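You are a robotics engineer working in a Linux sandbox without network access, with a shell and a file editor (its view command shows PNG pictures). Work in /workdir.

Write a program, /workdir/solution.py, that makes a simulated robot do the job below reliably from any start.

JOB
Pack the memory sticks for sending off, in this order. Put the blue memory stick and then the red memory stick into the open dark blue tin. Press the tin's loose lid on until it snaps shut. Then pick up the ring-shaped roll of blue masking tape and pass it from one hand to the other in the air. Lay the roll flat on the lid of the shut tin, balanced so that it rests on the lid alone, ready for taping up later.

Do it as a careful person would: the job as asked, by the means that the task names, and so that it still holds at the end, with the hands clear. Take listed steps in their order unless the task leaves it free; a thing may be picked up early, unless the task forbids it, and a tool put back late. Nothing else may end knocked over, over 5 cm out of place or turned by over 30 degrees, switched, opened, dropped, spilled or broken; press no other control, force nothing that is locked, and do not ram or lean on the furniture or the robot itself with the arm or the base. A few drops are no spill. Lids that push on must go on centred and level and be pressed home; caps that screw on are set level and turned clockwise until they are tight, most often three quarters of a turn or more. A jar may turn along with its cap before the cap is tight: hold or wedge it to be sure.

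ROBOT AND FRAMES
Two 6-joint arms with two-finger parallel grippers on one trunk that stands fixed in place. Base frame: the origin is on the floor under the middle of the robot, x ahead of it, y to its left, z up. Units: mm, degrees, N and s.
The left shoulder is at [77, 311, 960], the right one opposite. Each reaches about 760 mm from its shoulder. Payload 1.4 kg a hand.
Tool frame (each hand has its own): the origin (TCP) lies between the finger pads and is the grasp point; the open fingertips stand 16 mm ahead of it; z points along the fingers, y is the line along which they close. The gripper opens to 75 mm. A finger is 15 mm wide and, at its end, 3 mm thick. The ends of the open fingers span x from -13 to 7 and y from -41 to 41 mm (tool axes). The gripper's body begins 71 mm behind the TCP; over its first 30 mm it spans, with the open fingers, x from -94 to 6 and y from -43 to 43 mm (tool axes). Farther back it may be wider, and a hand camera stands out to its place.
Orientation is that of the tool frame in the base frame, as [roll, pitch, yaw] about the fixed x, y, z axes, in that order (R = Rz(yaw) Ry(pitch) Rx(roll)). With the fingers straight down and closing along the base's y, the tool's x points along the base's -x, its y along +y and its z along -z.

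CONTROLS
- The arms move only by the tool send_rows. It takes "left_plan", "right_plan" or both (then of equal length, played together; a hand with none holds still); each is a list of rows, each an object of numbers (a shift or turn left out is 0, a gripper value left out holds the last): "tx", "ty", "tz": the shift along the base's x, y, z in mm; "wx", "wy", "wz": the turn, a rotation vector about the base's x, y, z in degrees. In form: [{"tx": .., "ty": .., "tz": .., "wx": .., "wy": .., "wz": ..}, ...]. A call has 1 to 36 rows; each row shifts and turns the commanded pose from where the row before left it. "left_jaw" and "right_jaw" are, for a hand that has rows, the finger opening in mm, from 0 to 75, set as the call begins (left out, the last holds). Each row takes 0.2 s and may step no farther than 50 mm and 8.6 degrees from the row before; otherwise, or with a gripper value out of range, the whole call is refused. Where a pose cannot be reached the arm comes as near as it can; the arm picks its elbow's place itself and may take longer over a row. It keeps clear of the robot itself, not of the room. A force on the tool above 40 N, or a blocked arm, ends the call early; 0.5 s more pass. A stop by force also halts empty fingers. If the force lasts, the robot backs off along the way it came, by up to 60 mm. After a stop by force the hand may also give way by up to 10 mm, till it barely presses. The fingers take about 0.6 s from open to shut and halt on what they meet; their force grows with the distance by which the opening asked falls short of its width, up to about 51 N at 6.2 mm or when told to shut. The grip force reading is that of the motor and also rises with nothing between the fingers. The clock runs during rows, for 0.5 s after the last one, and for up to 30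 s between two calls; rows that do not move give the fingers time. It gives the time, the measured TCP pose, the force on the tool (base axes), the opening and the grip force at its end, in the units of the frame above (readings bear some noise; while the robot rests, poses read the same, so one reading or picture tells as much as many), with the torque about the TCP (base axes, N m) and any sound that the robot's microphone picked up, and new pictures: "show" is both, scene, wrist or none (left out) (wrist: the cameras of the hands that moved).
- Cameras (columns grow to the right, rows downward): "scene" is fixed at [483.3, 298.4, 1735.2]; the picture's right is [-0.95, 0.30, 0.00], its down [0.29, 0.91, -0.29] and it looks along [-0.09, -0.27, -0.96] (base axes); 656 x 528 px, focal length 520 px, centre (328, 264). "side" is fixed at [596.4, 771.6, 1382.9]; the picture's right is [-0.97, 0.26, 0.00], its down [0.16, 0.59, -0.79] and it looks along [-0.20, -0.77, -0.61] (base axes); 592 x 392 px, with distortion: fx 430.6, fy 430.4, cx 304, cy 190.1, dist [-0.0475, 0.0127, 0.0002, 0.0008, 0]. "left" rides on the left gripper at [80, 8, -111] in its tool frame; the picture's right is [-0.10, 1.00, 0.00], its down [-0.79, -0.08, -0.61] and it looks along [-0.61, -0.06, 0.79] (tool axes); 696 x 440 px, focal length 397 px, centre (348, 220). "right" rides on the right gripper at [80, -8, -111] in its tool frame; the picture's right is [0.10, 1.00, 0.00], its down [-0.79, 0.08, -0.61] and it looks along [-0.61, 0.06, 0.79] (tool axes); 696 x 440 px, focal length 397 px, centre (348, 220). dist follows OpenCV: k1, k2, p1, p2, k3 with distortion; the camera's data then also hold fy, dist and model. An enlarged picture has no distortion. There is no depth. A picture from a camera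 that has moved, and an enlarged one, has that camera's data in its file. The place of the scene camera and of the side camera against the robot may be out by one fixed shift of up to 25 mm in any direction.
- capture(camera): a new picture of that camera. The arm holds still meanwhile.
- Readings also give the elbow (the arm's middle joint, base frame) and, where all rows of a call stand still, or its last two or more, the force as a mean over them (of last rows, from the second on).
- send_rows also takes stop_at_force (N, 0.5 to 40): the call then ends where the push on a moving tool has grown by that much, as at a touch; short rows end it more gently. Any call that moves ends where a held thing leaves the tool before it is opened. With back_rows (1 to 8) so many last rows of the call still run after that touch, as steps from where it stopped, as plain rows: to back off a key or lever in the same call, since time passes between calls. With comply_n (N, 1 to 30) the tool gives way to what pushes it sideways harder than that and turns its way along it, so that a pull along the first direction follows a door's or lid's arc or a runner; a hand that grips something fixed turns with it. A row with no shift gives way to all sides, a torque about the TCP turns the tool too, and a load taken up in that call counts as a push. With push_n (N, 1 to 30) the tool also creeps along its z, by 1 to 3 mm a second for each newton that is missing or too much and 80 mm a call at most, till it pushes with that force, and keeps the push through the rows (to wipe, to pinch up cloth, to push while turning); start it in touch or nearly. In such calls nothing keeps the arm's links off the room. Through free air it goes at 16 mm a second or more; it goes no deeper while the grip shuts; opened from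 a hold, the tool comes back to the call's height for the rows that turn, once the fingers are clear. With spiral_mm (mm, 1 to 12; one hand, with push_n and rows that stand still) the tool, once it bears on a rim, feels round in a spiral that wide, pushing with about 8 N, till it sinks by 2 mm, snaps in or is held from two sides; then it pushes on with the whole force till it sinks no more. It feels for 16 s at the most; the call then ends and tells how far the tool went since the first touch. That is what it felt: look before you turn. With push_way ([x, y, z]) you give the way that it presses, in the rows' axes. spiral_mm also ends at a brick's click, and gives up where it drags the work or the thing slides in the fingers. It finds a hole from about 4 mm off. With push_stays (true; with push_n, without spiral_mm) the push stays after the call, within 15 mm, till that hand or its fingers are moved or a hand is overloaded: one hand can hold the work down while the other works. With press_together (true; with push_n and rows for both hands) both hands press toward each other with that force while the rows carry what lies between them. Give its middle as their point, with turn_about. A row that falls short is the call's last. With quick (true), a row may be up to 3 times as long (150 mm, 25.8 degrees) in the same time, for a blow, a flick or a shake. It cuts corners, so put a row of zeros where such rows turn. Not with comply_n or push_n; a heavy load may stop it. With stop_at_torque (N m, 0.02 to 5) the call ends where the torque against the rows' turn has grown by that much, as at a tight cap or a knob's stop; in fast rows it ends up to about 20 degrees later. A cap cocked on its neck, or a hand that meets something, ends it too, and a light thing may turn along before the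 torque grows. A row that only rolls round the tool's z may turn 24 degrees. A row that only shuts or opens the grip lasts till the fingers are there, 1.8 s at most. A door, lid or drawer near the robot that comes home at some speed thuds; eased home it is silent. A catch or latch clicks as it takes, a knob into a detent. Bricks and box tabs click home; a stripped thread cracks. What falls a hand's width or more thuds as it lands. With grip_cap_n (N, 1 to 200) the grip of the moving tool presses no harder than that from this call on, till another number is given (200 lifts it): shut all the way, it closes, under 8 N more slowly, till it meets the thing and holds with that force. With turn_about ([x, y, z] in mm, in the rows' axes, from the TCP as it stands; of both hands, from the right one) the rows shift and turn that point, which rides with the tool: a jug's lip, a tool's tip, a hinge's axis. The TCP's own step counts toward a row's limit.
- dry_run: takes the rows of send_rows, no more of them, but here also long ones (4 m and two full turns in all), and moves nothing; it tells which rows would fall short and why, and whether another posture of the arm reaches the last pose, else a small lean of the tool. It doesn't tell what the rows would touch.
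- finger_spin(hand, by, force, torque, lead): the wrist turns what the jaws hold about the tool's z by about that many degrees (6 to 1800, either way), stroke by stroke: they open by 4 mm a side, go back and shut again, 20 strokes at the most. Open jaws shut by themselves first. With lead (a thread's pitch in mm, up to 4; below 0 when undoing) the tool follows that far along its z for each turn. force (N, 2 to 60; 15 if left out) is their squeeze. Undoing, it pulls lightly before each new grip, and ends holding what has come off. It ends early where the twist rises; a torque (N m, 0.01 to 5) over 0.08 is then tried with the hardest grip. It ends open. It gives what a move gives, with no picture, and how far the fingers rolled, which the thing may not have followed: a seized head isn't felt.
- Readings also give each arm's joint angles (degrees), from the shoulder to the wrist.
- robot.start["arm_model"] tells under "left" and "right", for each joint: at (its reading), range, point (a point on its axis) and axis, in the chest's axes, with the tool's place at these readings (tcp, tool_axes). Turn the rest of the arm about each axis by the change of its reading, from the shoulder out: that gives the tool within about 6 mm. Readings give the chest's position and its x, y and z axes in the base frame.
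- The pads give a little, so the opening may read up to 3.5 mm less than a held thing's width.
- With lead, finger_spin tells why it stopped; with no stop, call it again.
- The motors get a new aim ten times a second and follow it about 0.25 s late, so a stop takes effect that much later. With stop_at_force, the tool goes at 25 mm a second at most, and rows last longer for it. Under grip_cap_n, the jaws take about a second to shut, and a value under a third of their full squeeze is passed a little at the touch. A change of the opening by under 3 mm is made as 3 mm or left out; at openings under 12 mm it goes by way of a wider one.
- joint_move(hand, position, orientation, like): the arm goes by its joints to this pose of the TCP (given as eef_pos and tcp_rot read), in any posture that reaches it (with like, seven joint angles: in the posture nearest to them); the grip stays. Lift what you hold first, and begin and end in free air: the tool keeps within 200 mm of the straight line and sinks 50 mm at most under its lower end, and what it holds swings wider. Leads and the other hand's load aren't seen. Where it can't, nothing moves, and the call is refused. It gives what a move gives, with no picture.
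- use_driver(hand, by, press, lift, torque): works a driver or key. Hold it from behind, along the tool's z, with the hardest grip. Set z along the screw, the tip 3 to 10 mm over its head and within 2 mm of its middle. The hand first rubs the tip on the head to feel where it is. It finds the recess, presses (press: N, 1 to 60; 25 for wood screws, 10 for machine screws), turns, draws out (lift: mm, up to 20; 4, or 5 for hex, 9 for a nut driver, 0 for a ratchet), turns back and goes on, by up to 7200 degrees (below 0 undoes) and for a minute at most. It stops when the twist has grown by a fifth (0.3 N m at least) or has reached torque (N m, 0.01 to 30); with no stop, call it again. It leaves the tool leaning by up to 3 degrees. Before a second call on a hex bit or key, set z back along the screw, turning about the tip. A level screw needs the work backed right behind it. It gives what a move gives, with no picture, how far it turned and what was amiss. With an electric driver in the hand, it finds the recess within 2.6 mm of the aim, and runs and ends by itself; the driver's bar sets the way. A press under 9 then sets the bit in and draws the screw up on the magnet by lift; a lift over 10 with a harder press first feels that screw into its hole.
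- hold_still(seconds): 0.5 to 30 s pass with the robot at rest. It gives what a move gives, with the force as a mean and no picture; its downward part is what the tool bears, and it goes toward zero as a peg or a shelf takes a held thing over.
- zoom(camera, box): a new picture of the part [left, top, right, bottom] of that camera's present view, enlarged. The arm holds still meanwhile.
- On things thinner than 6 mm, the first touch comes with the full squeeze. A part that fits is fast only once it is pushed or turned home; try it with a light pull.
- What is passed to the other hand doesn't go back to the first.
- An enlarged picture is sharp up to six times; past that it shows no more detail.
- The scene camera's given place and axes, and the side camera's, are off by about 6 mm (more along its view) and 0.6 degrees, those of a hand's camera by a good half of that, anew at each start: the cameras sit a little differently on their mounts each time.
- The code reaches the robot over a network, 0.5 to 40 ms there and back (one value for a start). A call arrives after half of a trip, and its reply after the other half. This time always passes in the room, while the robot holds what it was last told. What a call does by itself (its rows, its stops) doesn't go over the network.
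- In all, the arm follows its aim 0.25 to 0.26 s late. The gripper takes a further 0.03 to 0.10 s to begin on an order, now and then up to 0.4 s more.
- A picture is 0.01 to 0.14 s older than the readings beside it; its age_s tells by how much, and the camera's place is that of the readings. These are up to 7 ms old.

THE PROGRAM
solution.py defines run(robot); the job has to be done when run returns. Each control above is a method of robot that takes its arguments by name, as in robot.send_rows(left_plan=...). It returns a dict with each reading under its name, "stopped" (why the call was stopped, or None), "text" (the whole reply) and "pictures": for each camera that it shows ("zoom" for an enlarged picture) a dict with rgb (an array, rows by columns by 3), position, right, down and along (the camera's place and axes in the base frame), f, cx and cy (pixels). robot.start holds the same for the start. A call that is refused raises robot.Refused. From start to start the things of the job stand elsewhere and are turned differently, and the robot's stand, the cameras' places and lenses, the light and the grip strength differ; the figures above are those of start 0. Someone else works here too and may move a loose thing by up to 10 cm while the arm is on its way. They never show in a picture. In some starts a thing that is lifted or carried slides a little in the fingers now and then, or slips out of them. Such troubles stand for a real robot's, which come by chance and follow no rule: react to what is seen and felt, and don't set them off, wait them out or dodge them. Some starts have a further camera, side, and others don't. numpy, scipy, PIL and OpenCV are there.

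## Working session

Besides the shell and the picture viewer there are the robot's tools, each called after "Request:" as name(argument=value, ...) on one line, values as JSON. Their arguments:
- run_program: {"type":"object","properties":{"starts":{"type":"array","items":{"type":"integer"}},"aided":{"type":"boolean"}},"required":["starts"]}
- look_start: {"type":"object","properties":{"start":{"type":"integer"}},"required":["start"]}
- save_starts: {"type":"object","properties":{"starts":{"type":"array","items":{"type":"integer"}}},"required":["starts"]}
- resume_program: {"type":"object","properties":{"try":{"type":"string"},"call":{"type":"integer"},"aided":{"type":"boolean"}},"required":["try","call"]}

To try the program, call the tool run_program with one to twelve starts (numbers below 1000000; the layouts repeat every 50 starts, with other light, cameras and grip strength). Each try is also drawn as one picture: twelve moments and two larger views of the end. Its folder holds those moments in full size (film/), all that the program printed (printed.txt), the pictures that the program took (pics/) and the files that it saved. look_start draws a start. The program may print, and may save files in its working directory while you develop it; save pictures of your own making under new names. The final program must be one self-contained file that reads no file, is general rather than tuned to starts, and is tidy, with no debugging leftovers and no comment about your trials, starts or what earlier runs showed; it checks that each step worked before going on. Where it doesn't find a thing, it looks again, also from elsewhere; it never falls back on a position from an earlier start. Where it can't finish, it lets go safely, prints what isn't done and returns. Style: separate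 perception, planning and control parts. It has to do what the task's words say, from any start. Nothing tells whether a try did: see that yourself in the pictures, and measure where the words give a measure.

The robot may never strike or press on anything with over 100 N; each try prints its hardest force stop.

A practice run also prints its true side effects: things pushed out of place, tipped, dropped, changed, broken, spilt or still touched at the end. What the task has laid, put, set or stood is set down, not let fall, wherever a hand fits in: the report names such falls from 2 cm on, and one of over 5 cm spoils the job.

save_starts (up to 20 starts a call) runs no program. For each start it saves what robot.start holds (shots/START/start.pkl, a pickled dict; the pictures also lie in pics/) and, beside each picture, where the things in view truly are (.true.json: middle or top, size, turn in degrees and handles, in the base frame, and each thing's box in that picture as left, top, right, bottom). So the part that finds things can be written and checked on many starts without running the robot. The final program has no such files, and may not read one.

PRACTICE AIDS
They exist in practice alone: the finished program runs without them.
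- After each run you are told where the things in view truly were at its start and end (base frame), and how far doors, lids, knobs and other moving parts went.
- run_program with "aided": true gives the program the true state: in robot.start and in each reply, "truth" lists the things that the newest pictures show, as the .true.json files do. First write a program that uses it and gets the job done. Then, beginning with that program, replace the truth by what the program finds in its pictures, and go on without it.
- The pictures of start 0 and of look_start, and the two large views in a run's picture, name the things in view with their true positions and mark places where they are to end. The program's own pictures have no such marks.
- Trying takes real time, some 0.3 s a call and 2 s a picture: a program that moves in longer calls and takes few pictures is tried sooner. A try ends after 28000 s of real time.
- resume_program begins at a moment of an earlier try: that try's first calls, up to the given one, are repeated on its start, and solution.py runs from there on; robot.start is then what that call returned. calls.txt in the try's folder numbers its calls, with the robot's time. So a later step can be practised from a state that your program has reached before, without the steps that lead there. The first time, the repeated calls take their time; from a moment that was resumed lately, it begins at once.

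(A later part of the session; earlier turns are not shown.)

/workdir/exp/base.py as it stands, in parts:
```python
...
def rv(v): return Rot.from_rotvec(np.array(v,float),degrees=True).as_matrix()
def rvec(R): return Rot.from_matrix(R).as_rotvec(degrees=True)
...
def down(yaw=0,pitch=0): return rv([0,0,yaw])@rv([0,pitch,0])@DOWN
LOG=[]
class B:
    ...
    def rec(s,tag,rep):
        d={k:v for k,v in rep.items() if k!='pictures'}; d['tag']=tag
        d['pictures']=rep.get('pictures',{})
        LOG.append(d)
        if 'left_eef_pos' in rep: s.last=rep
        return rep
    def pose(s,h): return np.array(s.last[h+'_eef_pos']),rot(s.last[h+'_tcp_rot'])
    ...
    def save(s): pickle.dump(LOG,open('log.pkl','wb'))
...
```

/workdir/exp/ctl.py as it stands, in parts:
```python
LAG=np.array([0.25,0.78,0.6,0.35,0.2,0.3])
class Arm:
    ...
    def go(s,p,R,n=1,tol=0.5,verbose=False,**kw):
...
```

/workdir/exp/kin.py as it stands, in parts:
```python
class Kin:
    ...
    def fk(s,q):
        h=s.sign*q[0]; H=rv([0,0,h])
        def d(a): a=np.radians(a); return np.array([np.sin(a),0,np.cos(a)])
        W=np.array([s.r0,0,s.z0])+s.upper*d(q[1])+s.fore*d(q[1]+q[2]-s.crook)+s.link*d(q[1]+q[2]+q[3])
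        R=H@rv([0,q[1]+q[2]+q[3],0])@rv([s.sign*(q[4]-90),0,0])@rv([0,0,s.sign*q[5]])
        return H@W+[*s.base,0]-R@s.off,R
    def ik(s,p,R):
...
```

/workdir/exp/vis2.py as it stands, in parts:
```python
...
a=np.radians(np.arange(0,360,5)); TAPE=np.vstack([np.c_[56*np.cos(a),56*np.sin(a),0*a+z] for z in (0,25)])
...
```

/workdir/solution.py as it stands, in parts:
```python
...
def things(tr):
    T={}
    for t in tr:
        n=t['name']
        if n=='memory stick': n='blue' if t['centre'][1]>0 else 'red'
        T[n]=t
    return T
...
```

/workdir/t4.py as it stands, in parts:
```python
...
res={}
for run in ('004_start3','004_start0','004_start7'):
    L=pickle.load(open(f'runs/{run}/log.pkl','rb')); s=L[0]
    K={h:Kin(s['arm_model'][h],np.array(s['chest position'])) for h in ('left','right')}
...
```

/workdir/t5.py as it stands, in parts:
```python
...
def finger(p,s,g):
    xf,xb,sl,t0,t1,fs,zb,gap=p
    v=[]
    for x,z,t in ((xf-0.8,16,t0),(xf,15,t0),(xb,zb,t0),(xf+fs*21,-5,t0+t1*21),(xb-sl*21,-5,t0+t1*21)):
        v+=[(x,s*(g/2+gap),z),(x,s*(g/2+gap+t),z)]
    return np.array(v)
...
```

View /workdir/pics/a.png

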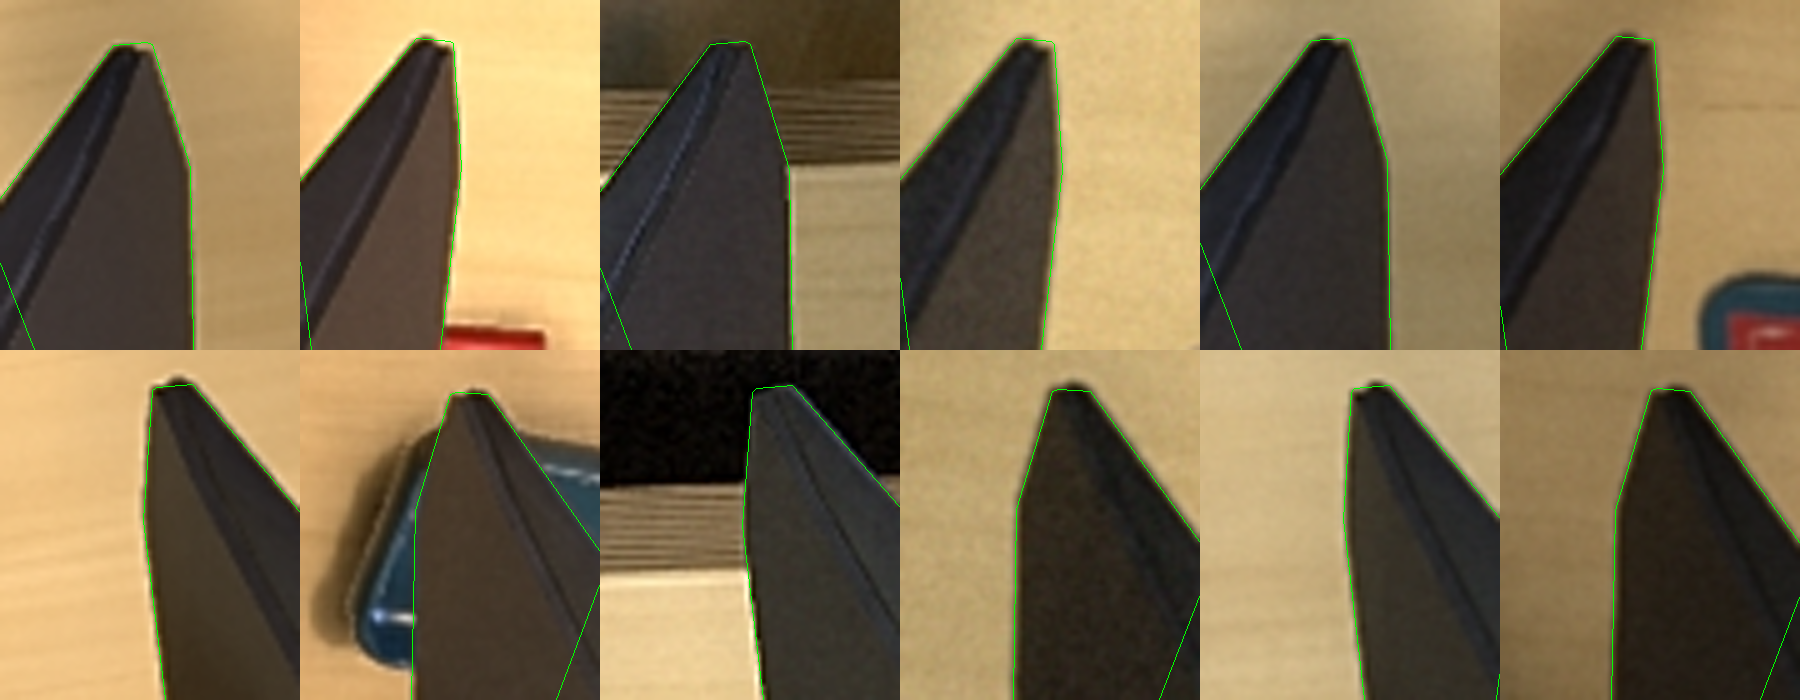

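```bash
cd /workdir
python3 - <<'E'
import pickle,cv2,numpy as np
out=[]
for r in ('004_start0','004_start7'):
    L=pickle.load(open(f'runs/{r}/log.pkl','rb'))
    ims=[d['pictures']['zoom']['rgb'] for i,d in enumerate(L) if d['tag']=='zoom' and 44<i<60]
    g=lambda m:(255*(m/255.)**0.55).astype(np.uint8)
    out+=[cv2.resize(g(m)[:400,120:620],None,fx=1.3,fy=1.3,interpolation=cv2.INTER_CUBIC) for m in ims[:3]]
print(len(out))
while len(out)<6: out.append(out[0]*0)
cv2.imwrite('pics/a.png',np.vstack([np.hstack(out[:3]),np.hstack(out[3:6])])[...,::-1])
E
```

```text
6
```

View /workdir/pics/a.png

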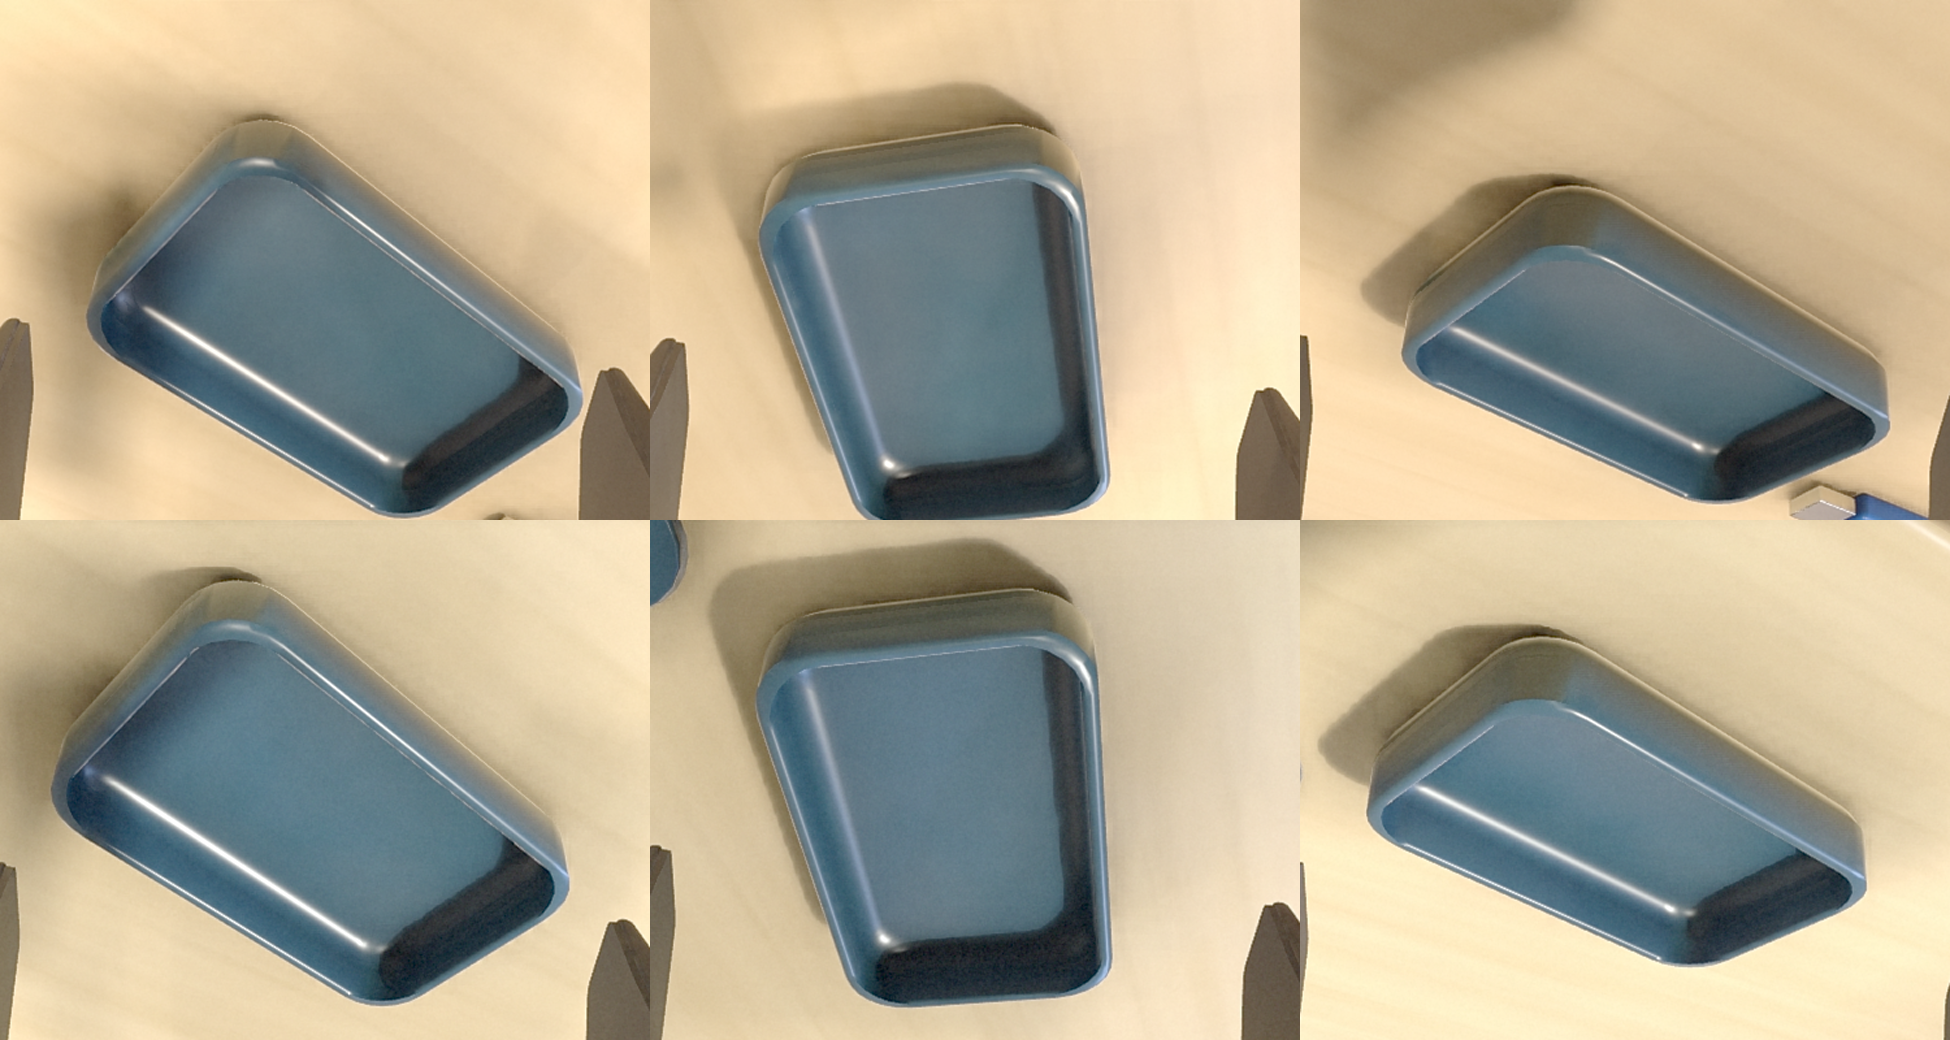

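```bash
cd /workdir; cat > exp/e4.py <<'E'
import sys
def run(robot):
    sys.stdout=open('out.txt','w')
    b=B(robot); b.rec('start',robot.start)
    R=Arm(b,'right'); K=R.K
    rng=np.random.default_rng(0)
    def path(qs,still=0):
        rows=[]
        for q in qs:
            p,Rm=K.fk(q); rows.append(dict(zip(('tx','ty','tz','wx','wy','wz'),map(float,np.r_[p-R.cp,rvec(Rm@R.cR.T)])))); R.cp,R.cR=p,Rm
        rep=b.rec('path',robot.send_rows(right_plan=rows+[{'tx':0.}]*still)); LOG[-1]['qs']=qs; LOG[-1]['qm']=R.q()
    try:
        p0=np.array([480,-60,810.]); R0=down(40,-15)
        R.go(p0,R0,n=2)
        for name,A,n,rep in (('lag',0,0,1),('d',1.5,8,1),('d',2.2,8,1),('d',2.2,14,1),('d',3,14,1),('d',1.5,7,2),('d',2.0,10,2)):
            E=[];Q=[]
            for k in range(7):
                p=p0+rng.uniform(-4,4,3); Rm=rv(rng.uniform(-1,1,3))@R0; qt=K.ik(p,Rm); bias=np.zeros(6); e=[];qq=[]
                for it in range(2 if name=='d' else 3):
                    if name=='lag': R.go(p,Rm,speed=3)
                    else:
                        qs=[]
                        for i,a in enumerate(np.linspace(A,0,n+1)): qs+=[qt+bias+a*LAG*(-1)**i*np.array([1,1,-1,1,1,1])]*rep
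                        path(qs); bias+=0.8*(qt-R.q())
                    e.append(b.pose('right')[0]-p); qq.append(R.q()-qt)
                E.append(e);Q.append(qq)
            E=np.array(E);Q=np.array(Q)
            print(name,A,n,rep)
            for it in range(E.shape[1]): print('   mean',E[:,it].mean(0),'sd',E[:,it].std(0),'q mean',Q[:,it].mean(0),'sd',Q[:,it].std(0))
        q0=K.ik(p0,R0)
        for j in range(6):
            R.go(p0,R0); qc=K.ik(R.cp,R.cR); out=[]
            for d in [0.25]*9+[-0.25]*9:
                qc=qc.copy(); qc[j]+=d; path([qc]); out.append(R.q()[j]-q0[j])
            print('joint',j,np.array(out))
    finally: b.save(); sys.stdout.flush()
E
cat exp/base.py exp/kin.py exp/ctl.py exp/e4.py > solution.py
```

```text
(no output)
```

Request:
run_program(starts=[2])

```text
start 2: the program ran to its end; ended at 413 s after 221 calls; force stops 0; side effects: none; picture: runs/006_start2/film.png
truly, at the start (base frame, mm): memory stick middle [500.0, 98.0, 754.0], turned 0.0 degrees; tin middle [505.0, -59.0, 758.0], turned 42.0 degrees; memory stick middle [510.0, -262.0, 754.0], turned 0.0 degrees; masking tape middle [447.0, 235.0, 762.0], turned -131.0 degrees; tin lid middle [510.0, -180.0, 751.0], turned 0.0 degrees; patch lead plug middle [685.0, 0.0, 756.0], turned -112.0 degrees; memory card middle [670.0, 433.0, 772.0], turned -90.0 degrees; memory card middle [670.0, 399.0, 772.0], turned -90.0 degrees; card rack middle [670.0, 450.0, 759.0], turned -90.0 degrees
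truly, at the end (base frame, mm): memory stick middle [500.0, 98.0, 754.0], turned 0.0 degrees; tin middle [505.0, -59.0, 758.0], turned 42.0 degrees; memory stick middle [510.0, -262.0, 754.0], turned 0.0 degrees; masking tape middle [447.0, 235.0, 762.0], turned -131.0 degrees; tin lid middle [510.0, -180.0, 751.0], turned 0.0 degrees; patch lead plug middle [685.0, 0.0, 756.0], turned -112.0 degrees; patch lead plug middle [685.0, 110.0, 756.0], turned 112.0 degrees; patch lead middle [724.0, 57.0, 753.0]; top pedestal drawer middle [623.0, -120.0, 503.0], slid to 0.0 (shut 0.0, open 455.0); recorder level wheel middle [720.0, 216.0, 771.0], turned to 135.0 degrees (shut 0.0, open 270.0); microfibre cloth middle [786.0, -284.0, 753.0], its own corners [[616.0, -450.0, 753.0], [940.0, -452.0, 753.0], [948.0, -129.0, 754.0], [625.0, -127.0, 753.0]], 100% lying open; field recorder stop key middle [700.0, 246.0, 790.0], slid to -0.0 (shut 0.0, open 2.0); field recorder record key middle [700.0, 278.0, 790.0], slid to -0.0 (shut 0.0, open 2.0); mug middle [920.0, -65.0, 797.0], turned 10.0 degrees; memory card middle [670.0, 433.0, 772.0], turned -90.0 degrees; memory card middle [670.0, 399.0, 772.0], turned -90.0 degrees
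truly, parts that move: top pedestal drawer slides from 0 (shut) to 455 (open) mm: 0 at the start, 0 to 0 on the way, 0 at the end; recorder level wheel turns from 0 (shut) to 270 (open) degrees: 135 at the start, 135 to 135 on the way, 135 at the end; field recorder stop key slides from 0 (shut) to 2 (open) mm: -0 at the start, -0 to -0 on the way, -0 at the end; field recorder record key slides from 0 (shut) to 2 (open) mm: -0 at the start, -0 to -0 on the way, -0 at the end
```

```bash
cd /workdir; cat runs/006_start2/out.txt
```

```text
lag 0 0 1
   mean [-0.42 -0.45 -0.9 ] sd [1.85 0.98 2.37] q mean [-0.06  0.    0.21 -0.14 -0.11 -0.  ] sd [0.09 0.17 0.5  0.32 0.17 0.15]
   mean [-0.95 -0.02 -1.55] sd [3.02 0.97 2.61] q mean [ 0.06 -0.01  0.39 -0.3   0.01 -0.05] sd [0.12 0.13 0.5  0.35 0.11 0.18]
   mean [-0.62 -0.72 -0.52] sd [2.32 1.04 2.31] q mean [-0.03 -0.02  0.15  0.03  0.04  0.02] sd [0.09 0.11 0.38 0.12 0.1  0.12]
d 1.5 8 1
   mean [-1.45 -0.19 -1.42] sd [0.98 0.6  3.08] q mean [ 0.06 -0.06  0.44 -0.22  0.01  0.11] sd [0.07 0.43 0.19 0.16 0.11 0.11]
   mean [-0.24  0.21  0.69] sd [1.13 0.73 2.23] q mean [ 0.03 -0.11  0.04  0.04 -0.01  0.02] sd [0.07 0.26 0.23 0.24 0.08 0.08]
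d 2.2 8 1
   mean [-1.38 -0.68 -1.09] sd [0.62 0.64 1.54] q mean [ 0.   -0.08  0.38 -0.09  0.01  0.14] sd [0.04 0.22 0.17 0.11 0.06 0.05]
   mean [-0.41  0.06 -0.66] sd [0.55 0.51 1.12] q mean [ 0.02  0.07  0.03 -0.   -0.03 -0.01] sd [0.03 0.2  0.2  0.17 0.07 0.1 ]
d 2.2 14 1
   mean [-2.28 -0.35 -1.63] sd [0.72 0.46 1.27] q mean [ 0.06 -0.26  0.85 -0.46 -0.05  0.17] sd [0.04 0.09 0.24 0.27 0.06 0.11]
   mean [-0.55 -0.05  0.24] sd [0.77 0.54 0.93] q mean [ 0.05 -0.08  0.09  0.05  0.07  0.02] sd [0.06 0.1  0.23 0.3  0.1  0.06]
d 3 14 1
   mean [-2.91 -0.77 -0.56] sd [0.96 0.52 1.81] q mean [ 0.08 -0.47  0.99 -0.33  0.03  0.22] sd [0.06 0.22 0.27 0.16 0.06 0.09]
   mean [-0.45 -0.01  0.78] sd [0.86 0.27 1.93] q mean [ 0.01 -0.18  0.14  0.02 -0.06 -0.07] sd [0.05 0.26 0.15 0.07 0.07 0.11]
d 1.5 7 2
   mean [-3.06 -0.29 -0.49] sd [0.9  0.63 0.98] q mean [ 0.13 -0.5   1.03 -0.39  0.    0.26] sd [0.08 0.18 0.19 0.17 0.1  0.1 ]
   mean [-0.5   0.07  0.14] sd [0.96 0.61 1.45] q mean [ 0.02 -0.13  0.22 -0.11 -0.05 -0.03] sd [0.06 0.2  0.34 0.25 0.1  0.12]
d 2.0 10 2
   mean [-2.9  -0.35 -0.6 ] sd [0.47 0.33 1.09] q mean [ 0.1  -0.65  1.35 -0.72 -0.07  0.15] sd [0.02 0.13 0.19 0.23 0.04 0.09]
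   mean [-0.7  -0.21 -0.01] sd [1.15 0.81 1.72] q mean [ 0.01 -0.06  0.11  0.06 -0.03  0.03] sd [0.06 0.18 0.21 0.26 0.08 0.06]
joint 0 [0.04 0.2  0.49 0.74 0.95 1.24 1.52 1.91 2.09 2.02 1.79 1.52 1.43 1.27 1.01 0.66 0.49 0.18]
joint 1 [-0.07 -0.11  0.11  0.23  0.54  0.63  0.99  1.01  1.54  1.61  1.71  1.69  1.64  1.61  1.63  1.61  1.49  1.43]
joint 2 [0.79 0.79 1.08 1.03 1.81 2.63 2.37 2.39 2.54 2.56 2.61 2.28 2.32 2.   1.41 1.33 1.25 0.91]
joint 3 [-0.66 -0.44  0.46  0.46  1.06  1.18  1.22  1.33  1.67  1.81  1.48  1.59  1.52  1.48  0.4   0.35  0.34 -0.61]
joint 4 [ 0.06  0.06  0.39  0.26  0.57  0.99  0.88  1.18  1.58  1.59  1.49  1.49  1.21  0.78  0.8   0.33  0.32 -0.07]
joint 5 [0.31 0.64 0.96 0.96 1.25 1.55 1.84 2.05 2.33 2.32 2.32 2.08 2.07 1.87 1.81 1.22 1.25 0.64]
```

```bash
cd /workdir
mkdir -p src; cat > src/p0_head.py <<'E'
"""Pack two memory sticks into a tin, press its lid on and lay a roll of tape on the lid.

Units: mm, degrees, N.  Poses are 4 x 4 matrices in the base frame unless named otherwise.
Parts: geometry, perception, planning, control, and the job itself.
"""
import itertools
from dataclasses import dataclass

import cv2
import numpy as np
from scipy.spatial.transform import Rotation

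HANDS = ("left", "right")


class StepFailed(Exception):
    """A step did not work; the text says why."""


# ======================================================================================
# Geometry
# ======================================================================================

def turn(vector):
    """Rotation matrix of a rotation vector."""
    return cv2.Rodrigues(np.radians(np.asarray(vector, float)))[0]


def turn_vector(matrix):
    return Rotation.from_matrix(matrix).as_rotvec(degrees=True)


def pose(position=(0, 0, 0), rotation=None):
    result = np.eye(4)
    result[:3, 3] = position
    if rotation is not None:
        result[:3, :3] = rotation
    return result


def flat_pose(x, y, z, yaw):
    return pose((x, y, z), turn((0, 0, yaw)))


def inverse(frame):
    return pose(-frame[:3, :3].T @ frame[:3, 3], frame[:3, :3].T)


def carry(frame, points):
    return np.asarray(points, float) @ frame[:3, :3].T + frame[:3, 3]


def nudged(frame, change):
    """The frame shifted by change[:3] and turned about its own origin by change[3:]."""
    return pose(frame[:3, 3] + change[:3], turn(change[3:]) @ frame[:3, :3])


def shifted(frame, shift):
    return pose(frame[:3, 3] + shift, frame[:3, :3])


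def raised(frame, height):
    return shifted(frame, (0, 0, height))


def difference(goal, frame):
    """The change that nudges frame onto goal."""
    return np.r_[goal[:3, 3] - frame[:3, 3], turn_vector(goal[:3, :3] @ frame[:3, :3].T)]


def yaw_of(frame):
    return np.degrees(np.arctan2(frame[1, 0], frame[0, 0]))


def tilt_of(frame):
    return np.degrees(np.arccos(min(1.0, abs(frame[2, 2]))))


def wrap(angle, period=360):
    return (angle + period / 2) % period - period / 2


def length(vector):
    return float(np.linalg.norm(vector))


def rounded_loop(size_x, size_y, radius, z, spacing=2.0):
    """Points and outward normals round a rounded rectangle (a circle if radius is half the size)."""
    points, normals = [], []
    half = np.array([size_x, size_y]) / 2 - radius
    corners = half * np.array([(1, 1), (-1, 1), (-1, -1), (1, -1)])
    for k, corner in enumerate(corners):
        count = max(2, round(radius * np.pi / 2 / spacing))
        for angle in np.pi / 2 * (k + (np.arange(count) + 0.5) / count):
            normals.append((np.cos(angle), np.sin(angle)))
            points.append(corner + radius * np.array(normals[-1]))
        side = np.round([np.cos(np.pi / 2 * (k + 1)), np.sin(np.pi / 2 * (k + 1))])
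        edge = corners[(k + 1) % 4] - corner
        count = round(length(edge) / spacing)
        for part in (np.arange(count) + 0.5) / max(count, 1):
            normals.append(side)
            points.append(corner + radius * side + part * edge)
    column = np.ones((len(points), 1))
    return np.hstack([points, z * column]), np.hstack([normals, 0 * column])


def rounded_solid(size_x, size_y, radius, levels, spacing=2.0):
    """Surface points of an upright solid; levels are (inset, z)."""
    return np.vstack([rounded_loop(size_x - 2 * inset, size_y - 2 * inset,
                                   max(radius - inset, 0.1), z, spacing)[0] for inset, z in levels])


class Kinematics:
    """Closed-form model of one arm, with its link sizes taken from the robot's own description."""

    MOVING = [0, 1, 3, 4, 5, 6]

    def __init__(self, model, chest):
        points = np.array(model["point"]) + chest
        axes = np.array(model["axis"])
        upper, fore = points[3] - points[1], points[4] - points[3]
        wrist = points[5] + axes[5] * ((points[4] - points[5]) @ axes[5])
        self.base = np.array([*points[0][:2], 0.0])
        self.sign = np.sign(axes[0][2])
        self.shoulder = np.array([length(points[1][:2] - points[0][:2]), 0, points[1][2]])
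        self.links = length(upper), length(fore), length(wrist - points[4])
        self.crook = model["at"][3] - np.degrees(np.arccos(upper @ fore / length(upper) / length(fore)))
        self.wrist = np.array(model["tool_axes"]) @ (wrist - chest - model["tcp"])
        self.limits = np.array(model["range"])[self.MOVING]

    def forward(self, joints):
        heading = turn((0, 0, self.sign * joints[0]))
        pitch = joints[1] + joints[2] + joints[3]
        slopes = np.radians([joints[1], joints[1] + joints[2] - self.crook, pitch])
        wrist = self.shoulder + [np.sin(slopes) @ self.links, 0, np.cos(slopes) @ self.links]
        rotation = (heading @ turn((0, pitch, 0)) @ turn((self.sign * (joints[4] - 90), 0, 0))
                    @ turn((0, 0, self.sign * joints[5])))
        return pose(self.base + heading @ wrist - rotation @ self.wrist, rotation)

    def joints_for(self, tool):
        """Joint angles for a tool pose, or None where it is too far away."""
        upper, fore, link = self.links
        wrist = carry(tool, self.wrist) - self.base
        heading = np.degrees(np.arctan2(wrist[1], wrist[0]))
        local = turn((0, 0, -heading)) @ tool[:3, :3]
        pitch = np.arctan2(local[0, 2], local[2, 2]) % (2 * np.pi)
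        swing = np.degrees(np.arcsin(np.clip(-local[1, 2], -1, 1)))
        roll = np.degrees(np.arctan2(local[1, 0], local[1, 1]))
        out = np.hypot(wrist[0], wrist[1]) - self.shoulder[0] - link * np.sin(pitch)
        up = wrist[2] - self.shoulder[2] - link * np.cos(pitch)
        cosine = (out ** 2 + up ** 2 - upper ** 2 - fore ** 2) / (2 * upper * fore)
        if abs(cosine) > 1:
            return None
        bend = np.arccos(cosine)
        lift = np.degrees(np.arctan2(out, up) - np.arctan2(fore * np.sin(bend), upper + fore * cosine))
        elbow = np.degrees(bend) + self.crook
        return np.array([self.sign * heading, lift, elbow, np.degrees(pitch) - lift - elbow,
                         90 + self.sign * swing, self.sign * roll])

    def slack(self, tool):
        """Degrees left to the nearest joint limit or to a straight elbow; below 0 if out of reach."""
        joints = self.joints_for(tool)
        if joints is None:
            return -99.0
        return min((joints - self.limits[:, 0]).min(), (self.limits[:, 1] - joints).min(),
                   (joints[2] - self.crook - 8) / 2)
E
cat > src/p1_shapes.py <<'E'


# ======================================================================================
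# Perception: what the things and the gripper look like
# ======================================================================================

NOMINAL_DESK_Z = 750.0      # first guess only: the hand cameras measure it
TIP_Z = 16.0                # fingertips ahead of the TCP
OPEN = 75.0


@dataclass
class Line:
    """A line on a thing that shows in pictures."""
    points: np.ndarray
    normals: np.ndarray
    kind: str               # "border" of the thing's colour, any "step", or a bright "ridge"
    facing: int = 0         # 1 or -1: seen only where its normal faces to or from the camera
    spread: float = 0.15    # how well the model knows its place


@dataclass
class Shape:
    """A thing, with its origin in the middle of its underside and x along its length."""
    size: tuple
    body: np.ndarray
    colour: str
    lines: tuple = ()
    outline: bool = True    # whether the silhouette of body is a dependable line
    period: int = 360       # it looks the same when turned by this; 0 if round


def make_stick(colour):
    """The coloured body lies toward +x; the metal plug takes the other 12 mm."""
    body = rounded_solid(44, 18, 1.5, [(1, 0), (0, 1), (0, 7), (1, 8)]) + (6, 0, 0)
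    return Shape((56, 18, 8), body, colour)


def make_roll():
    points, normals = rounded_loop(81, 81, 40.5, 25, 3)
    return Shape((112, 112, 25), rounded_solid(112, 112, 56, [(0, 0), (0, 25)], 3), "blue",
                 (Line(points, -normals, "border"),), period=0)


SHAPES = {
    "blue stick": make_stick("blue"),
    "red stick": make_stick("red"),
    "tin": Shape((94, 59, 17), rounded_solid(94, 59, 12, [(1.5, 0), (0, 2), (0, 17)]), "dark",
                 (Line(*rounded_loop(94, 59, 12, 16.5), "border", facing=-1),
                  Line(*rounded_loop(88.5, 53.5, 9.5, 16.7), "step", spread=0.25),
                  Line(*rounded_loop(93, 58, 11.5, 1), "step", facing=1, spread=0.5)),
                 outline=False, period=180),
    "lid": Shape((96, 61, 3), rounded_solid(96, 61, 13, [(0, 0), (0, 2), (1, 3)]), "dark",
                 (Line(*rounded_loop(73.6, 40.2, 2.5, 3), "ridge", spread=0.08),)),
    "roll": make_roll(),
}
ROLL_BORE, ROLL_RADIUS = 38.0, 56.0


def finger_end(side, opening):
    """Corners of the last 21 mm of a finger, in the tool frame."""
    corners = ((5.85, 16, 2.45), (6.65, 15, 2.45), (-4.95, 16, 2.45), (6.35, -5, 6.3), (-23.1, -5, 6.3))
    return np.array([(x, side * (opening / 2 + out), z) for x, z, thick in corners for out in (0, thick)])


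def finger_root(side, opening):
    corners = ((6.4, -5, 6.3), (-23.1, -5, 6.3), (7, -45, 22), (-65, -45, 22), (7, -72, 24), (-94, -72, 24))
    return np.array([(x, side * (opening / 2 + out), z) for x, z, thick in corners for out in (0, thick)])


def gripper_parts(opening):
    """Convex pieces of the gripper, in the tool frame."""
    body = np.array(list(itertools.product((7, -94), (-50, 50), (-61, -80))), float)
    return [part(side, opening) for part in (finger_end, finger_root) for side in (-1, 1)] + [body]


# ======================================================================================
# Perception: pictures
# ======================================================================================

def soft(value, width):
    """A smooth step from 0 to 1 as value passes 0."""
    return (0.5 + 0.5 * np.tanh(value / (2 * width))).astype(np.float32)


class Picture:
    """A camera picture with maps of the colours that matter, balanced against the desk's wood."""

    def __init__(self, data, wood=None):
        left, _, right = np.linalg.svd(np.c_[data["right"], data["down"], data["along"]])
        self.pose = pose(data["position"], left @ right)
        self.focal = np.array([data["f"], data.get("fy", data["f"])])
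        self.centre = np.array([data["cx"], data["cy"]])
        self.distortion = data.get("dist")
        self.rgb = np.asarray(data["rgb"], np.float32)
        self.height, self.width = self.rgb.shape[:2]
        smooth = cv2.GaussianBlur(self.rgb, (0, 0), 0.8) + 4
        r, g, b = cv2.split(smooth)
        wooden = (r > 1.03 * g) & (r < 1.5 * g) & (g > 1.15 * b) & (g < 2.2 * b) & (r > 90)
        if wooden.mean() > 0.03:
            wood = np.median(smooth[wooden], axis=0)
        self.wood = np.array([210.0, 175.0, 115.0]) if wood is None else wood
        r, g, b = cv2.split(np.log(smooth / self.wood).astype(np.float32))
        light = (r + g + b) / 3
        self.maps = {
            "wood": soft(0.38 - (b - r), 0.06) * soft(0.3 - (r - g), 0.06) * soft(light + 1.6, 0.1)
            * soft(r - g + 0.2, 0.04) * soft(b - r + 0.7, 0.1),
            "blue": soft(b - r - 0.85, 0.1) * soft(b - g - 0.68, 0.05),
            "red": soft(r - g - 0.45, 0.08),
            "dark": np.maximum(soft(b - r - 0.6, 0.08), soft(-1.6 - light, 0.15)),
            "teal": soft(g - r - 0.3, 0.06) * soft(0.85 - (b - g), 0.06),
            "black": soft(-0.7 - light, 0.1),
        }
        self.pale = np.minimum(r, g)

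    def project(self, points):
        """Pixels of points given in the camera's frame."""
        flat = points[..., :2] / np.maximum(points[..., 2:], 1.0)
        if self.distortion is not None:
            square = np.minimum((flat ** 2).sum(-1, keepdims=True), 2.0)
            flat = flat * (1 + self.distortion[0] * square + self.distortion[1] * square ** 2)
        return flat * self.focal + self.centre

    def cover(self, parts, margin):
        """Mask of what convex parts (camera frame) hide."""
        mask = np.zeros((self.height, self.width), np.uint8)
        for part in parts:
            if part[:, 2].min() > 5:
                cv2.fillConvexPoly(mask, cv2.convexHull(self.project(part).astype(np.int32)), 1)
        return cv2.dilate(mask, np.ones((2 * margin + 1,) * 2, np.uint8))

    def shows(self, pixels, hidden):
        inside = ((pixels > 4) & (pixels < (self.width - 4, self.height - 4))).all(1)
        columns, rows = np.where(inside[:, None], pixels, 0).astype(int).T
        return inside & (hidden[rows, columns] == 0)

    def silhouette(self, body, view, spacing=3.0):
        """Points of a convex body on its silhouette, with the outward directions in the picture."""
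        pixels = self.project(carry(view, body))
        first = cv2.convexHull(pixels.astype(np.float32), returnPoints=False)[:, 0]
        second = np.roll(first, -1)
        edges = pixels[second] - pixels[first]
        sizes = np.linalg.norm(edges, axis=1) + 1e-9
        way = np.r_[0, np.cumsum(sizes)]
        spacing = max(spacing, way[-1] / 250)
        places = np.arange(spacing / 2, way[-1], spacing)
        index = np.searchsorted(way, places) - 1
        part = ((places - way[index]) / sizes[index])[:, None]
        normals = np.c_[edges[:, 1], -edges[:, 0]] / sizes[:, None]
        normals *= np.sign((normals * (pixels[first] - pixels.mean(0))).sum())
        return body[first[index]] * (1 - part) + body[second[index]] * part, normals[index]

    def line_in_view(self, line, view):
        """The points of a line that can show, with the directions across it in the picture."""
        eye = inverse(view)[:3, 3]
        rays = eye - line.points
        facing = (rays * line.normals).sum(1) / np.linalg.norm(rays, axis=1)
        keep = line.facing * facing > 0.03 if line.facing else np.full(len(rays), eye[2] > line.points[0, 2])
        points, normals = line.points[keep], line.normals[keep]
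        pixels = self.project(carry(view, points))
        along = self.project(carry(view, points + np.cross((0, 0, 1), normals))) - pixels
        across = np.c_[along[:, 1], -along[:, 0]] / (np.linalg.norm(along, axis=1)[:, None] + 1e-9)
        outward = self.project(carry(view, points + normals)) - pixels
        return points, across * np.sign((across * outward).sum(1))[:, None]

    @staticmethod
    def _profiles(image, pixels, across, offsets, breadth):
        along = np.c_[-across[:, 1], across[:, 0]]
        total = 0
        for step in range(-breadth, breadth + 1):
            grid = pixels[:, None] + offsets[:, None] * across[:, None] + step * along[:, None] - 0.5
            total = total + cv2.remap(image, grid.astype(np.float32), None, cv2.INTER_LINEAR,
                                      borderMode=cv2.BORDER_REPLICATE)
        return total / (2 * breadth + 1)

    def seek(self, pixels, across, reach, kind, colour):
        """Where a line truly lies across each predicted pixel, and whether it was found there."""
        offsets = np.arange(-np.ceil(reach) - 4, np.ceil(reach) + 4.1, 0.5)
        values = self._profiles(self.rgb, pixels, across, offsets, 3 if kind == "step" else 1)
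        if kind == "ridge":
            values = values[..., 1:].mean(2)
            strength = values[:, 8:-8] - np.maximum(values[:, 3:-13], values[:, 13:-3])
        else:
            strength = np.linalg.norm(values[:, 9:-7] - values[:, 7:-9], axis=2)
        merit = strength * np.exp(-0.5 * (offsets[8:-8] / (1.5 * reach)) ** 2)
        fitting = np.ones_like(strength)
        if kind == "border":
            inner = self._profiles(self.maps[colour], pixels, across, offsets, 1)
            outer = (1 - inner if colour in ("blue", "red")
                     else self._profiles(self.maps["wood"], pixels, across, offsets, 1))
            fitting = inner[:, 2:-14] * outer[:, 14:-2]
        peaks = (strength[:, 1:-1] >= strength[:, :-2]) & (strength[:, 1:-1] > strength[:, 2:])
        best = (peaks * (merit * fitting)[:, 1:-1]).argmax(1) + 1
        rows = np.arange(len(best))
        before, top, after = (strength[rows, best + k] for k in (-1, 0, 1))
        fine = np.clip(0.5 * (before - after) / np.minimum(before - 2 * top + after, -1e-6), -1, 1)
        found = peaks[rows, best - 1] & (top > 3) & (fitting[rows, best] > 0.35)
        return pixels + (offsets[8:-8][best] + 0.5 * fine)[:, None] * across, found
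E
cat > t6.py <<'E'
import pickle,sys
exec(open('src/p0_head.py').read()); exec(open('src/p1_shapes.py').read())
from scipy.optimize import least_squares
np.set_printoptions(precision=2,suppress=True,linewidth=170)
def tname(t):
    n=t['name']
    if n=='memory stick': return 'blue stick' if t['centre'][1]>0 else 'red stick'
    return {'tin':'tin','tin lid':'lid','masking tape':'roll'}.get(n)
def tpose(t): return flat_pose(*t['centre'][:2],750,t['yaw']+(90 if t['name']=='memory stick' else 0))
res=pickle.load(open('camfits.pkl','rb'))
# shape parameters as functions
def lines(name,p):
    if name=='tin': return [('border',-1,rounded_loop(94+p[0],59+p[1],12+p[2],16.5+p[3],2.0)),('step',1,rounded_loop(88.5+p[4],53.5+p[5],9.5+p[6],16.7+p[7])),('step',-1,rounded_loop(88.5+p[8],53.5+p[9],9.5+p[10],16.7+p[11])),('step',1,rounded_loop(93+p[12],58+p[13],11.5+p[14],1+p[15]))]
E
python3 t4.py > /dev/null; cat >> t6.py <<'E'
def measure(pic,cam,name,T,hidden,reach):
    sh=SHAPES[name]; view=inverse(cam)@T; out=[]
    feats=[(k,l.kind,*pic.line_in_view(l,view)) for k,l in enumerate(sh.lines)]
    if sh.outline: feats.append((-1,'border',*pic.silhouette(sh.body,view)))
    for k,kind,P,A in feats:
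        if len(P)==0: continue
        px=pic.project(carry(view,P)); ok=pic.shows(px,hidden)&(carry(view,P)[:,2]>30)
        if ok.sum()<3: continue
        U,f=pic.seek(px[ok],A[ok],reach,kind,sh.colour)
        if f.sum(): out.append((name,k,P[ok][f],A[ok][f],U[f]))
    return out
pics=[]
for run in ('004_start3','004_start0','004_start7'):
    L=pickle.load(open(f'runs/{run}/log.pkl','rb'))
    for i,d in enumerate(L):
        if d['tag']!='look': continue
        h,p,R,cR,ct,R0,t0,n=res[run,i]
        if n<2 or length(turn_vector(cR@R0.T))>7.5: continue
        pic=Picture(d['pictures'][h]); toolc=inverse(pic.pose)@pose(p,R)
        hidden=pic.cover([carry(toolc,q) for q in gripper_parts(75)],14)
        TT={tname(t):tpose(t) for t in d['truth'] if tname(t)}
        if TT.get('red stick') is not None and run=='004_start0': TT.pop('red stick')
        pics.append(dict(run=run,i=i,h=h,pic=pic,cam=pose(ct,cR),hidden=hidden,T=TT,tool=pose(p,R),toolc=toolc))
adj={(r,n):np.zeros(3) for r in ('004_start3','004_start0','004_start7') for n in ('tin','roll')}
# per feature: normal offset (mm), z offset, corner offset
keys=[('tin',0,0),('tin',1,1),('tin',1,-1),('tin',2,0),('roll',0,0),('roll',-1,0),('lid',-1,0),('blue stick',-1,0),('red stick',-1,0)]
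SP=np.zeros((len(keys),4))
def objpose(e,n,adj):
    T=e['T'][n]
    if (e['run'],n) in adj: a=adj[e['run'],n]; T=nudged(T,np.r_[a[0],a[1],0,0,0,a[2]])
    return T
def normals(name,P):
    sh=SHAPES[name]; s=np.array(sh.size[:2])/2; Q=P[:,:2].copy()
    if 'stick' in name: Q=Q-[6,0]; s=np.array([22,9]); r=2.5
    else: r={'tin':12,'lid':13,'roll':56}[name]
    d=Q-np.clip(Q,-(s-r),s-r); d/=np.linalg.norm(d,axis=1)[:,None]+1e-9
    return np.c_[d,np.zeros(len(d))]
def resid(e,cam,adj,SP):
    out=[]
    for name,k,P,A,U,N,key in e['obs']:
        if key>=0:
            s=SP[key]; corner=2*abs(N[:,0]*N[:,1])
            if name=='roll': P=P+N*s[0]+[0,0,1]*(P[:,2:]>5)*s[3]
            else: P=P+N*(s[0]*N[:,0]**2+s[1]*N[:,1]**2+s[2]*corner)[:,None]+[0,0,s[3]]*((P[:,2:]>1.5) if k==-1 else np.ones((len(P),1)))
        out.append(((e['pic'].project(carry(inverse(cam)@objpose(e,name,adj),P))-U)*A).sum(1))
    return out
from scipy.sparse import lil_matrix
for rnd in range(3):
    for e in pics:
        obs=[]
        for n in e['T']:
            for name,k,P,A,U in measure(e['pic'],e['cam'],n,objpose(e,n,adj),e['hidden'],3):
                N=normals(name,P)
                if (name,k)==('tin',1):
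                    eye=inverse(inverse(e['cam'])@objpose(e,n,adj))[:3,3]; f=((eye-P)*N).sum(1)>0
                    for s,m in ((1,f),(-1,~f)):
                        if m.sum(): obs.append((name,k,P[m],A[m],U[m],N[m],keys.index((name,k,s))))
                else: obs.append((name,k,P,A,U,N,keys.index((name,k,0)) if (name,k,0) in keys else -1))
        e['obs']=obs
    # gauss-newton with schur-free dense solve
    ak=list(adj); ng=3*len(ak)+SP.size; g=np.r_[np.concatenate([adj[k] for k in ak]),SP.ravel()]
    un=lambda g:({k:g[3*i:3*i+3] for i,k in enumerate(ak)},g[3*len(ak):].reshape(-1,4))
    for it in range(3):
        H=np.diag(np.r_[np.full(3*len(ak),1/0.3**2),np.full(SP.size,1.)]); b=-H@g; keep=[]
        for e in pics:
            r=np.concatenate(resid(e,e['cam'],*un(g)))
            Jc=np.array([(np.concatenate(resid(e,nudged(e['cam'],1e-3*v),*un(g)))-r)/1e-3 for v in np.eye(6)]).T
            Jg=np.array([(np.concatenate(resid(e,e['cam'],*un(g+1e-3*v)))-r)/1e-3 for v in np.eye(ng)]).T
            w=1/(1+(r/0.4)**2)
            Hc=Jc.T@(w[:,None]*Jc)+np.eye(6)*1e-3; B=Jc.T@(w[:,None]*Jg); bc=-Jc.T@(w*r); Hi=np.linalg.inv(Hc)
            H+=Jg.T@(w[:,None]*Jg)-B.T@Hi@B; b+=-Jg.T@(w*r)-B.T@Hi@bc; keep.append((Hi,B,bc)); e['cov']=Hi
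        dg=np.linalg.solve(H,b); g=g+dg
        for e,(Hi,B,bc) in zip(pics,keep): e['cam']=nudged(e['cam'],Hi@(bc-B@dg))
    adj,SP=un(g)
print(adj)
st={}
for e in pics:
    for o,r in zip(e['obs'],resid(e,e['cam'],adj,SP)): st.setdefault(o[6],[]).append(r)
for k in sorted(st):
    r=np.concatenate(st[k]); print(keys[k] if k>=0 else 'frame',SP[k] if k>=0 else '',len(r),'med',np.median(abs(r)).round(2),'out>1',(abs(r)>1).mean().round(2),'sd of per-pic median',np.std([np.median(x) for x in st[k] if len(x)>15]).round(2))
pickle.dump([{k:v for k,v in e.items() if k in('run','i','h','cam','tool','toolc','cov')} for e in pics],open('camfits2.pkl','wb'))
out=[]
for e in pics[3:60:10]:
    im=e['pic'].rgb.astype(np.uint8).copy(); im[e['hidden']>0]//=2
    for o in e['obs']:
        for u in o[4]: im[int(u[1]),int(u[0])]=(255,0,255)
    out.append(im)
cv2.imwrite('pics/a.png',np.vstack([np.hstack(out[:3]),np.hstack(out[3:6])])[...,::-1])
E
time python3 t6.py
```

```text
{('004_start3', 'tin'): array([-0.17,  0.26, -0.48]), ('004_start3', 'roll'): array([-0.1 ,  0.32,  0.01]), ('004_start0', 'tin'): array([ 0.03,  0.14, -0.18]), ('004_start0', 'roll'): array([ 0.05, -0.15, -0.01]), ('004_start7', 'tin'): array([-0.31,  0.05,  0.16]), ('004_start7', 'roll'): array([-0.14, -0.09,  0.  ])}
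frame  6087 med 0.12 out>1 0.03 sd of per-pic median 0.17
('tin', 0, 0) [-0.19 -0.21 -0.12 -0.3 ] 3217 med 0.18 out>1 0.07 sd of per-pic median 0.23
('tin', 1, 1) [-0.51 -0.37 -0.23 -1.05] 2379 med 0.45 out>1 0.26 sd of per-pic median 0.6
('tin', 1, -1) [ 0.   -0.11 -0.53  1.07] 3204 med 0.55 out>1 0.28 sd of per-pic median 0.59
('tin', 2, 0) [-0.33 -0.29  0.04  1.15] 2656 med 0.43 out>1 0.3 sd of per-pic median 1.0
('roll', 0, 0) [ 0.67  0.    0.   -0.05] 1124 med 0.13 out>1 0.02 sd of per-pic median 0.26
('roll', -1, 0) [-0.16  0.    0.   -0.2 ] 2356 med 0.1 out>1 0.02 sd of per-pic median 0.08
('lid', -1, 0) [-0.08 -0.02 -0.19  0.11] 7981 med 0.22 out>1 0.16 sd of per-pic median 0.18
('blue stick', -1, 0) [-0.31 -0.3  -0.14 -0.01] 1428 med 0.11 out>1 0.02 sd of per-pic median 0.09
('red stick', -1, 0) [-0.22 -0.15 -0.16 -0.19] 2207 med 0.16 out>1 0.02 sd of per-pic median 0.15
real	0m13.590s
user	0m23.046s
sys	0m0.963s
```

```bash
cd /workdir; cat > t7.py <<'E'
import pickle,sys
exec(open('src/p0_head.py').read()); exec(open('src/p1_shapes.py').read())
F={(e['run'],e['i']):e for e in pickle.load(open('camfits2.pkl','rb'))}
adj={'004_start3':[-0.17,0.26,-0.48],'004_start0':[0.03,0.14,-0.18],'004_start7':[-0.31,0.05,0.16]}
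out=[]
for run in adj:
    L=pickle.load(open(f'runs/{run}/log.pkl','rb'))
    t=[t for t in L[0]['truth'] if t['name']=='tin'][0]; a=adj[run]
    T=flat_pose(t['centre'][0]+a[0],t['centre'][1]+a[1],750,t['yaw']+a[2]); n=0
    for i,d in enumerate(L):
        if d['tag']=='zoom' and 43<i<60 and (run,i-1) in F and n<2:
            pic=Picture(d['pictures']['zoom']); view=inverse(F[run,i-1]['cam'])@T
            s=9; gx,gy=np.meshgrid(np.arange(-53,53,1/s),np.arange(-35,35,1/s))
            uv=(pic.project(carry(view,np.dstack([gx,gy,gx*0+16.5])))-0.5).astype(np.float32)
            im=cv2.remap((255*(pic.rgb/255)**0.5).astype(np.uint8),uv,None,cv2.INTER_CUBIC)
            for dims in ((94,59,12),(89,54,9.5)):
                for p in rounded_loop(*dims,0,3)[0]: cv2.circle(im,(int((p[0]+53)*s),int((p[1]+35)*s)),1,(255,0,0),-1)
            out.append(im); n+=1
cv2.imwrite('pics/a.png',np.vstack([np.hstack(out[i:i+2]) for i in (0,2)])[...,::-1])
E
python3 t7.py
```

```text
(no output)
```

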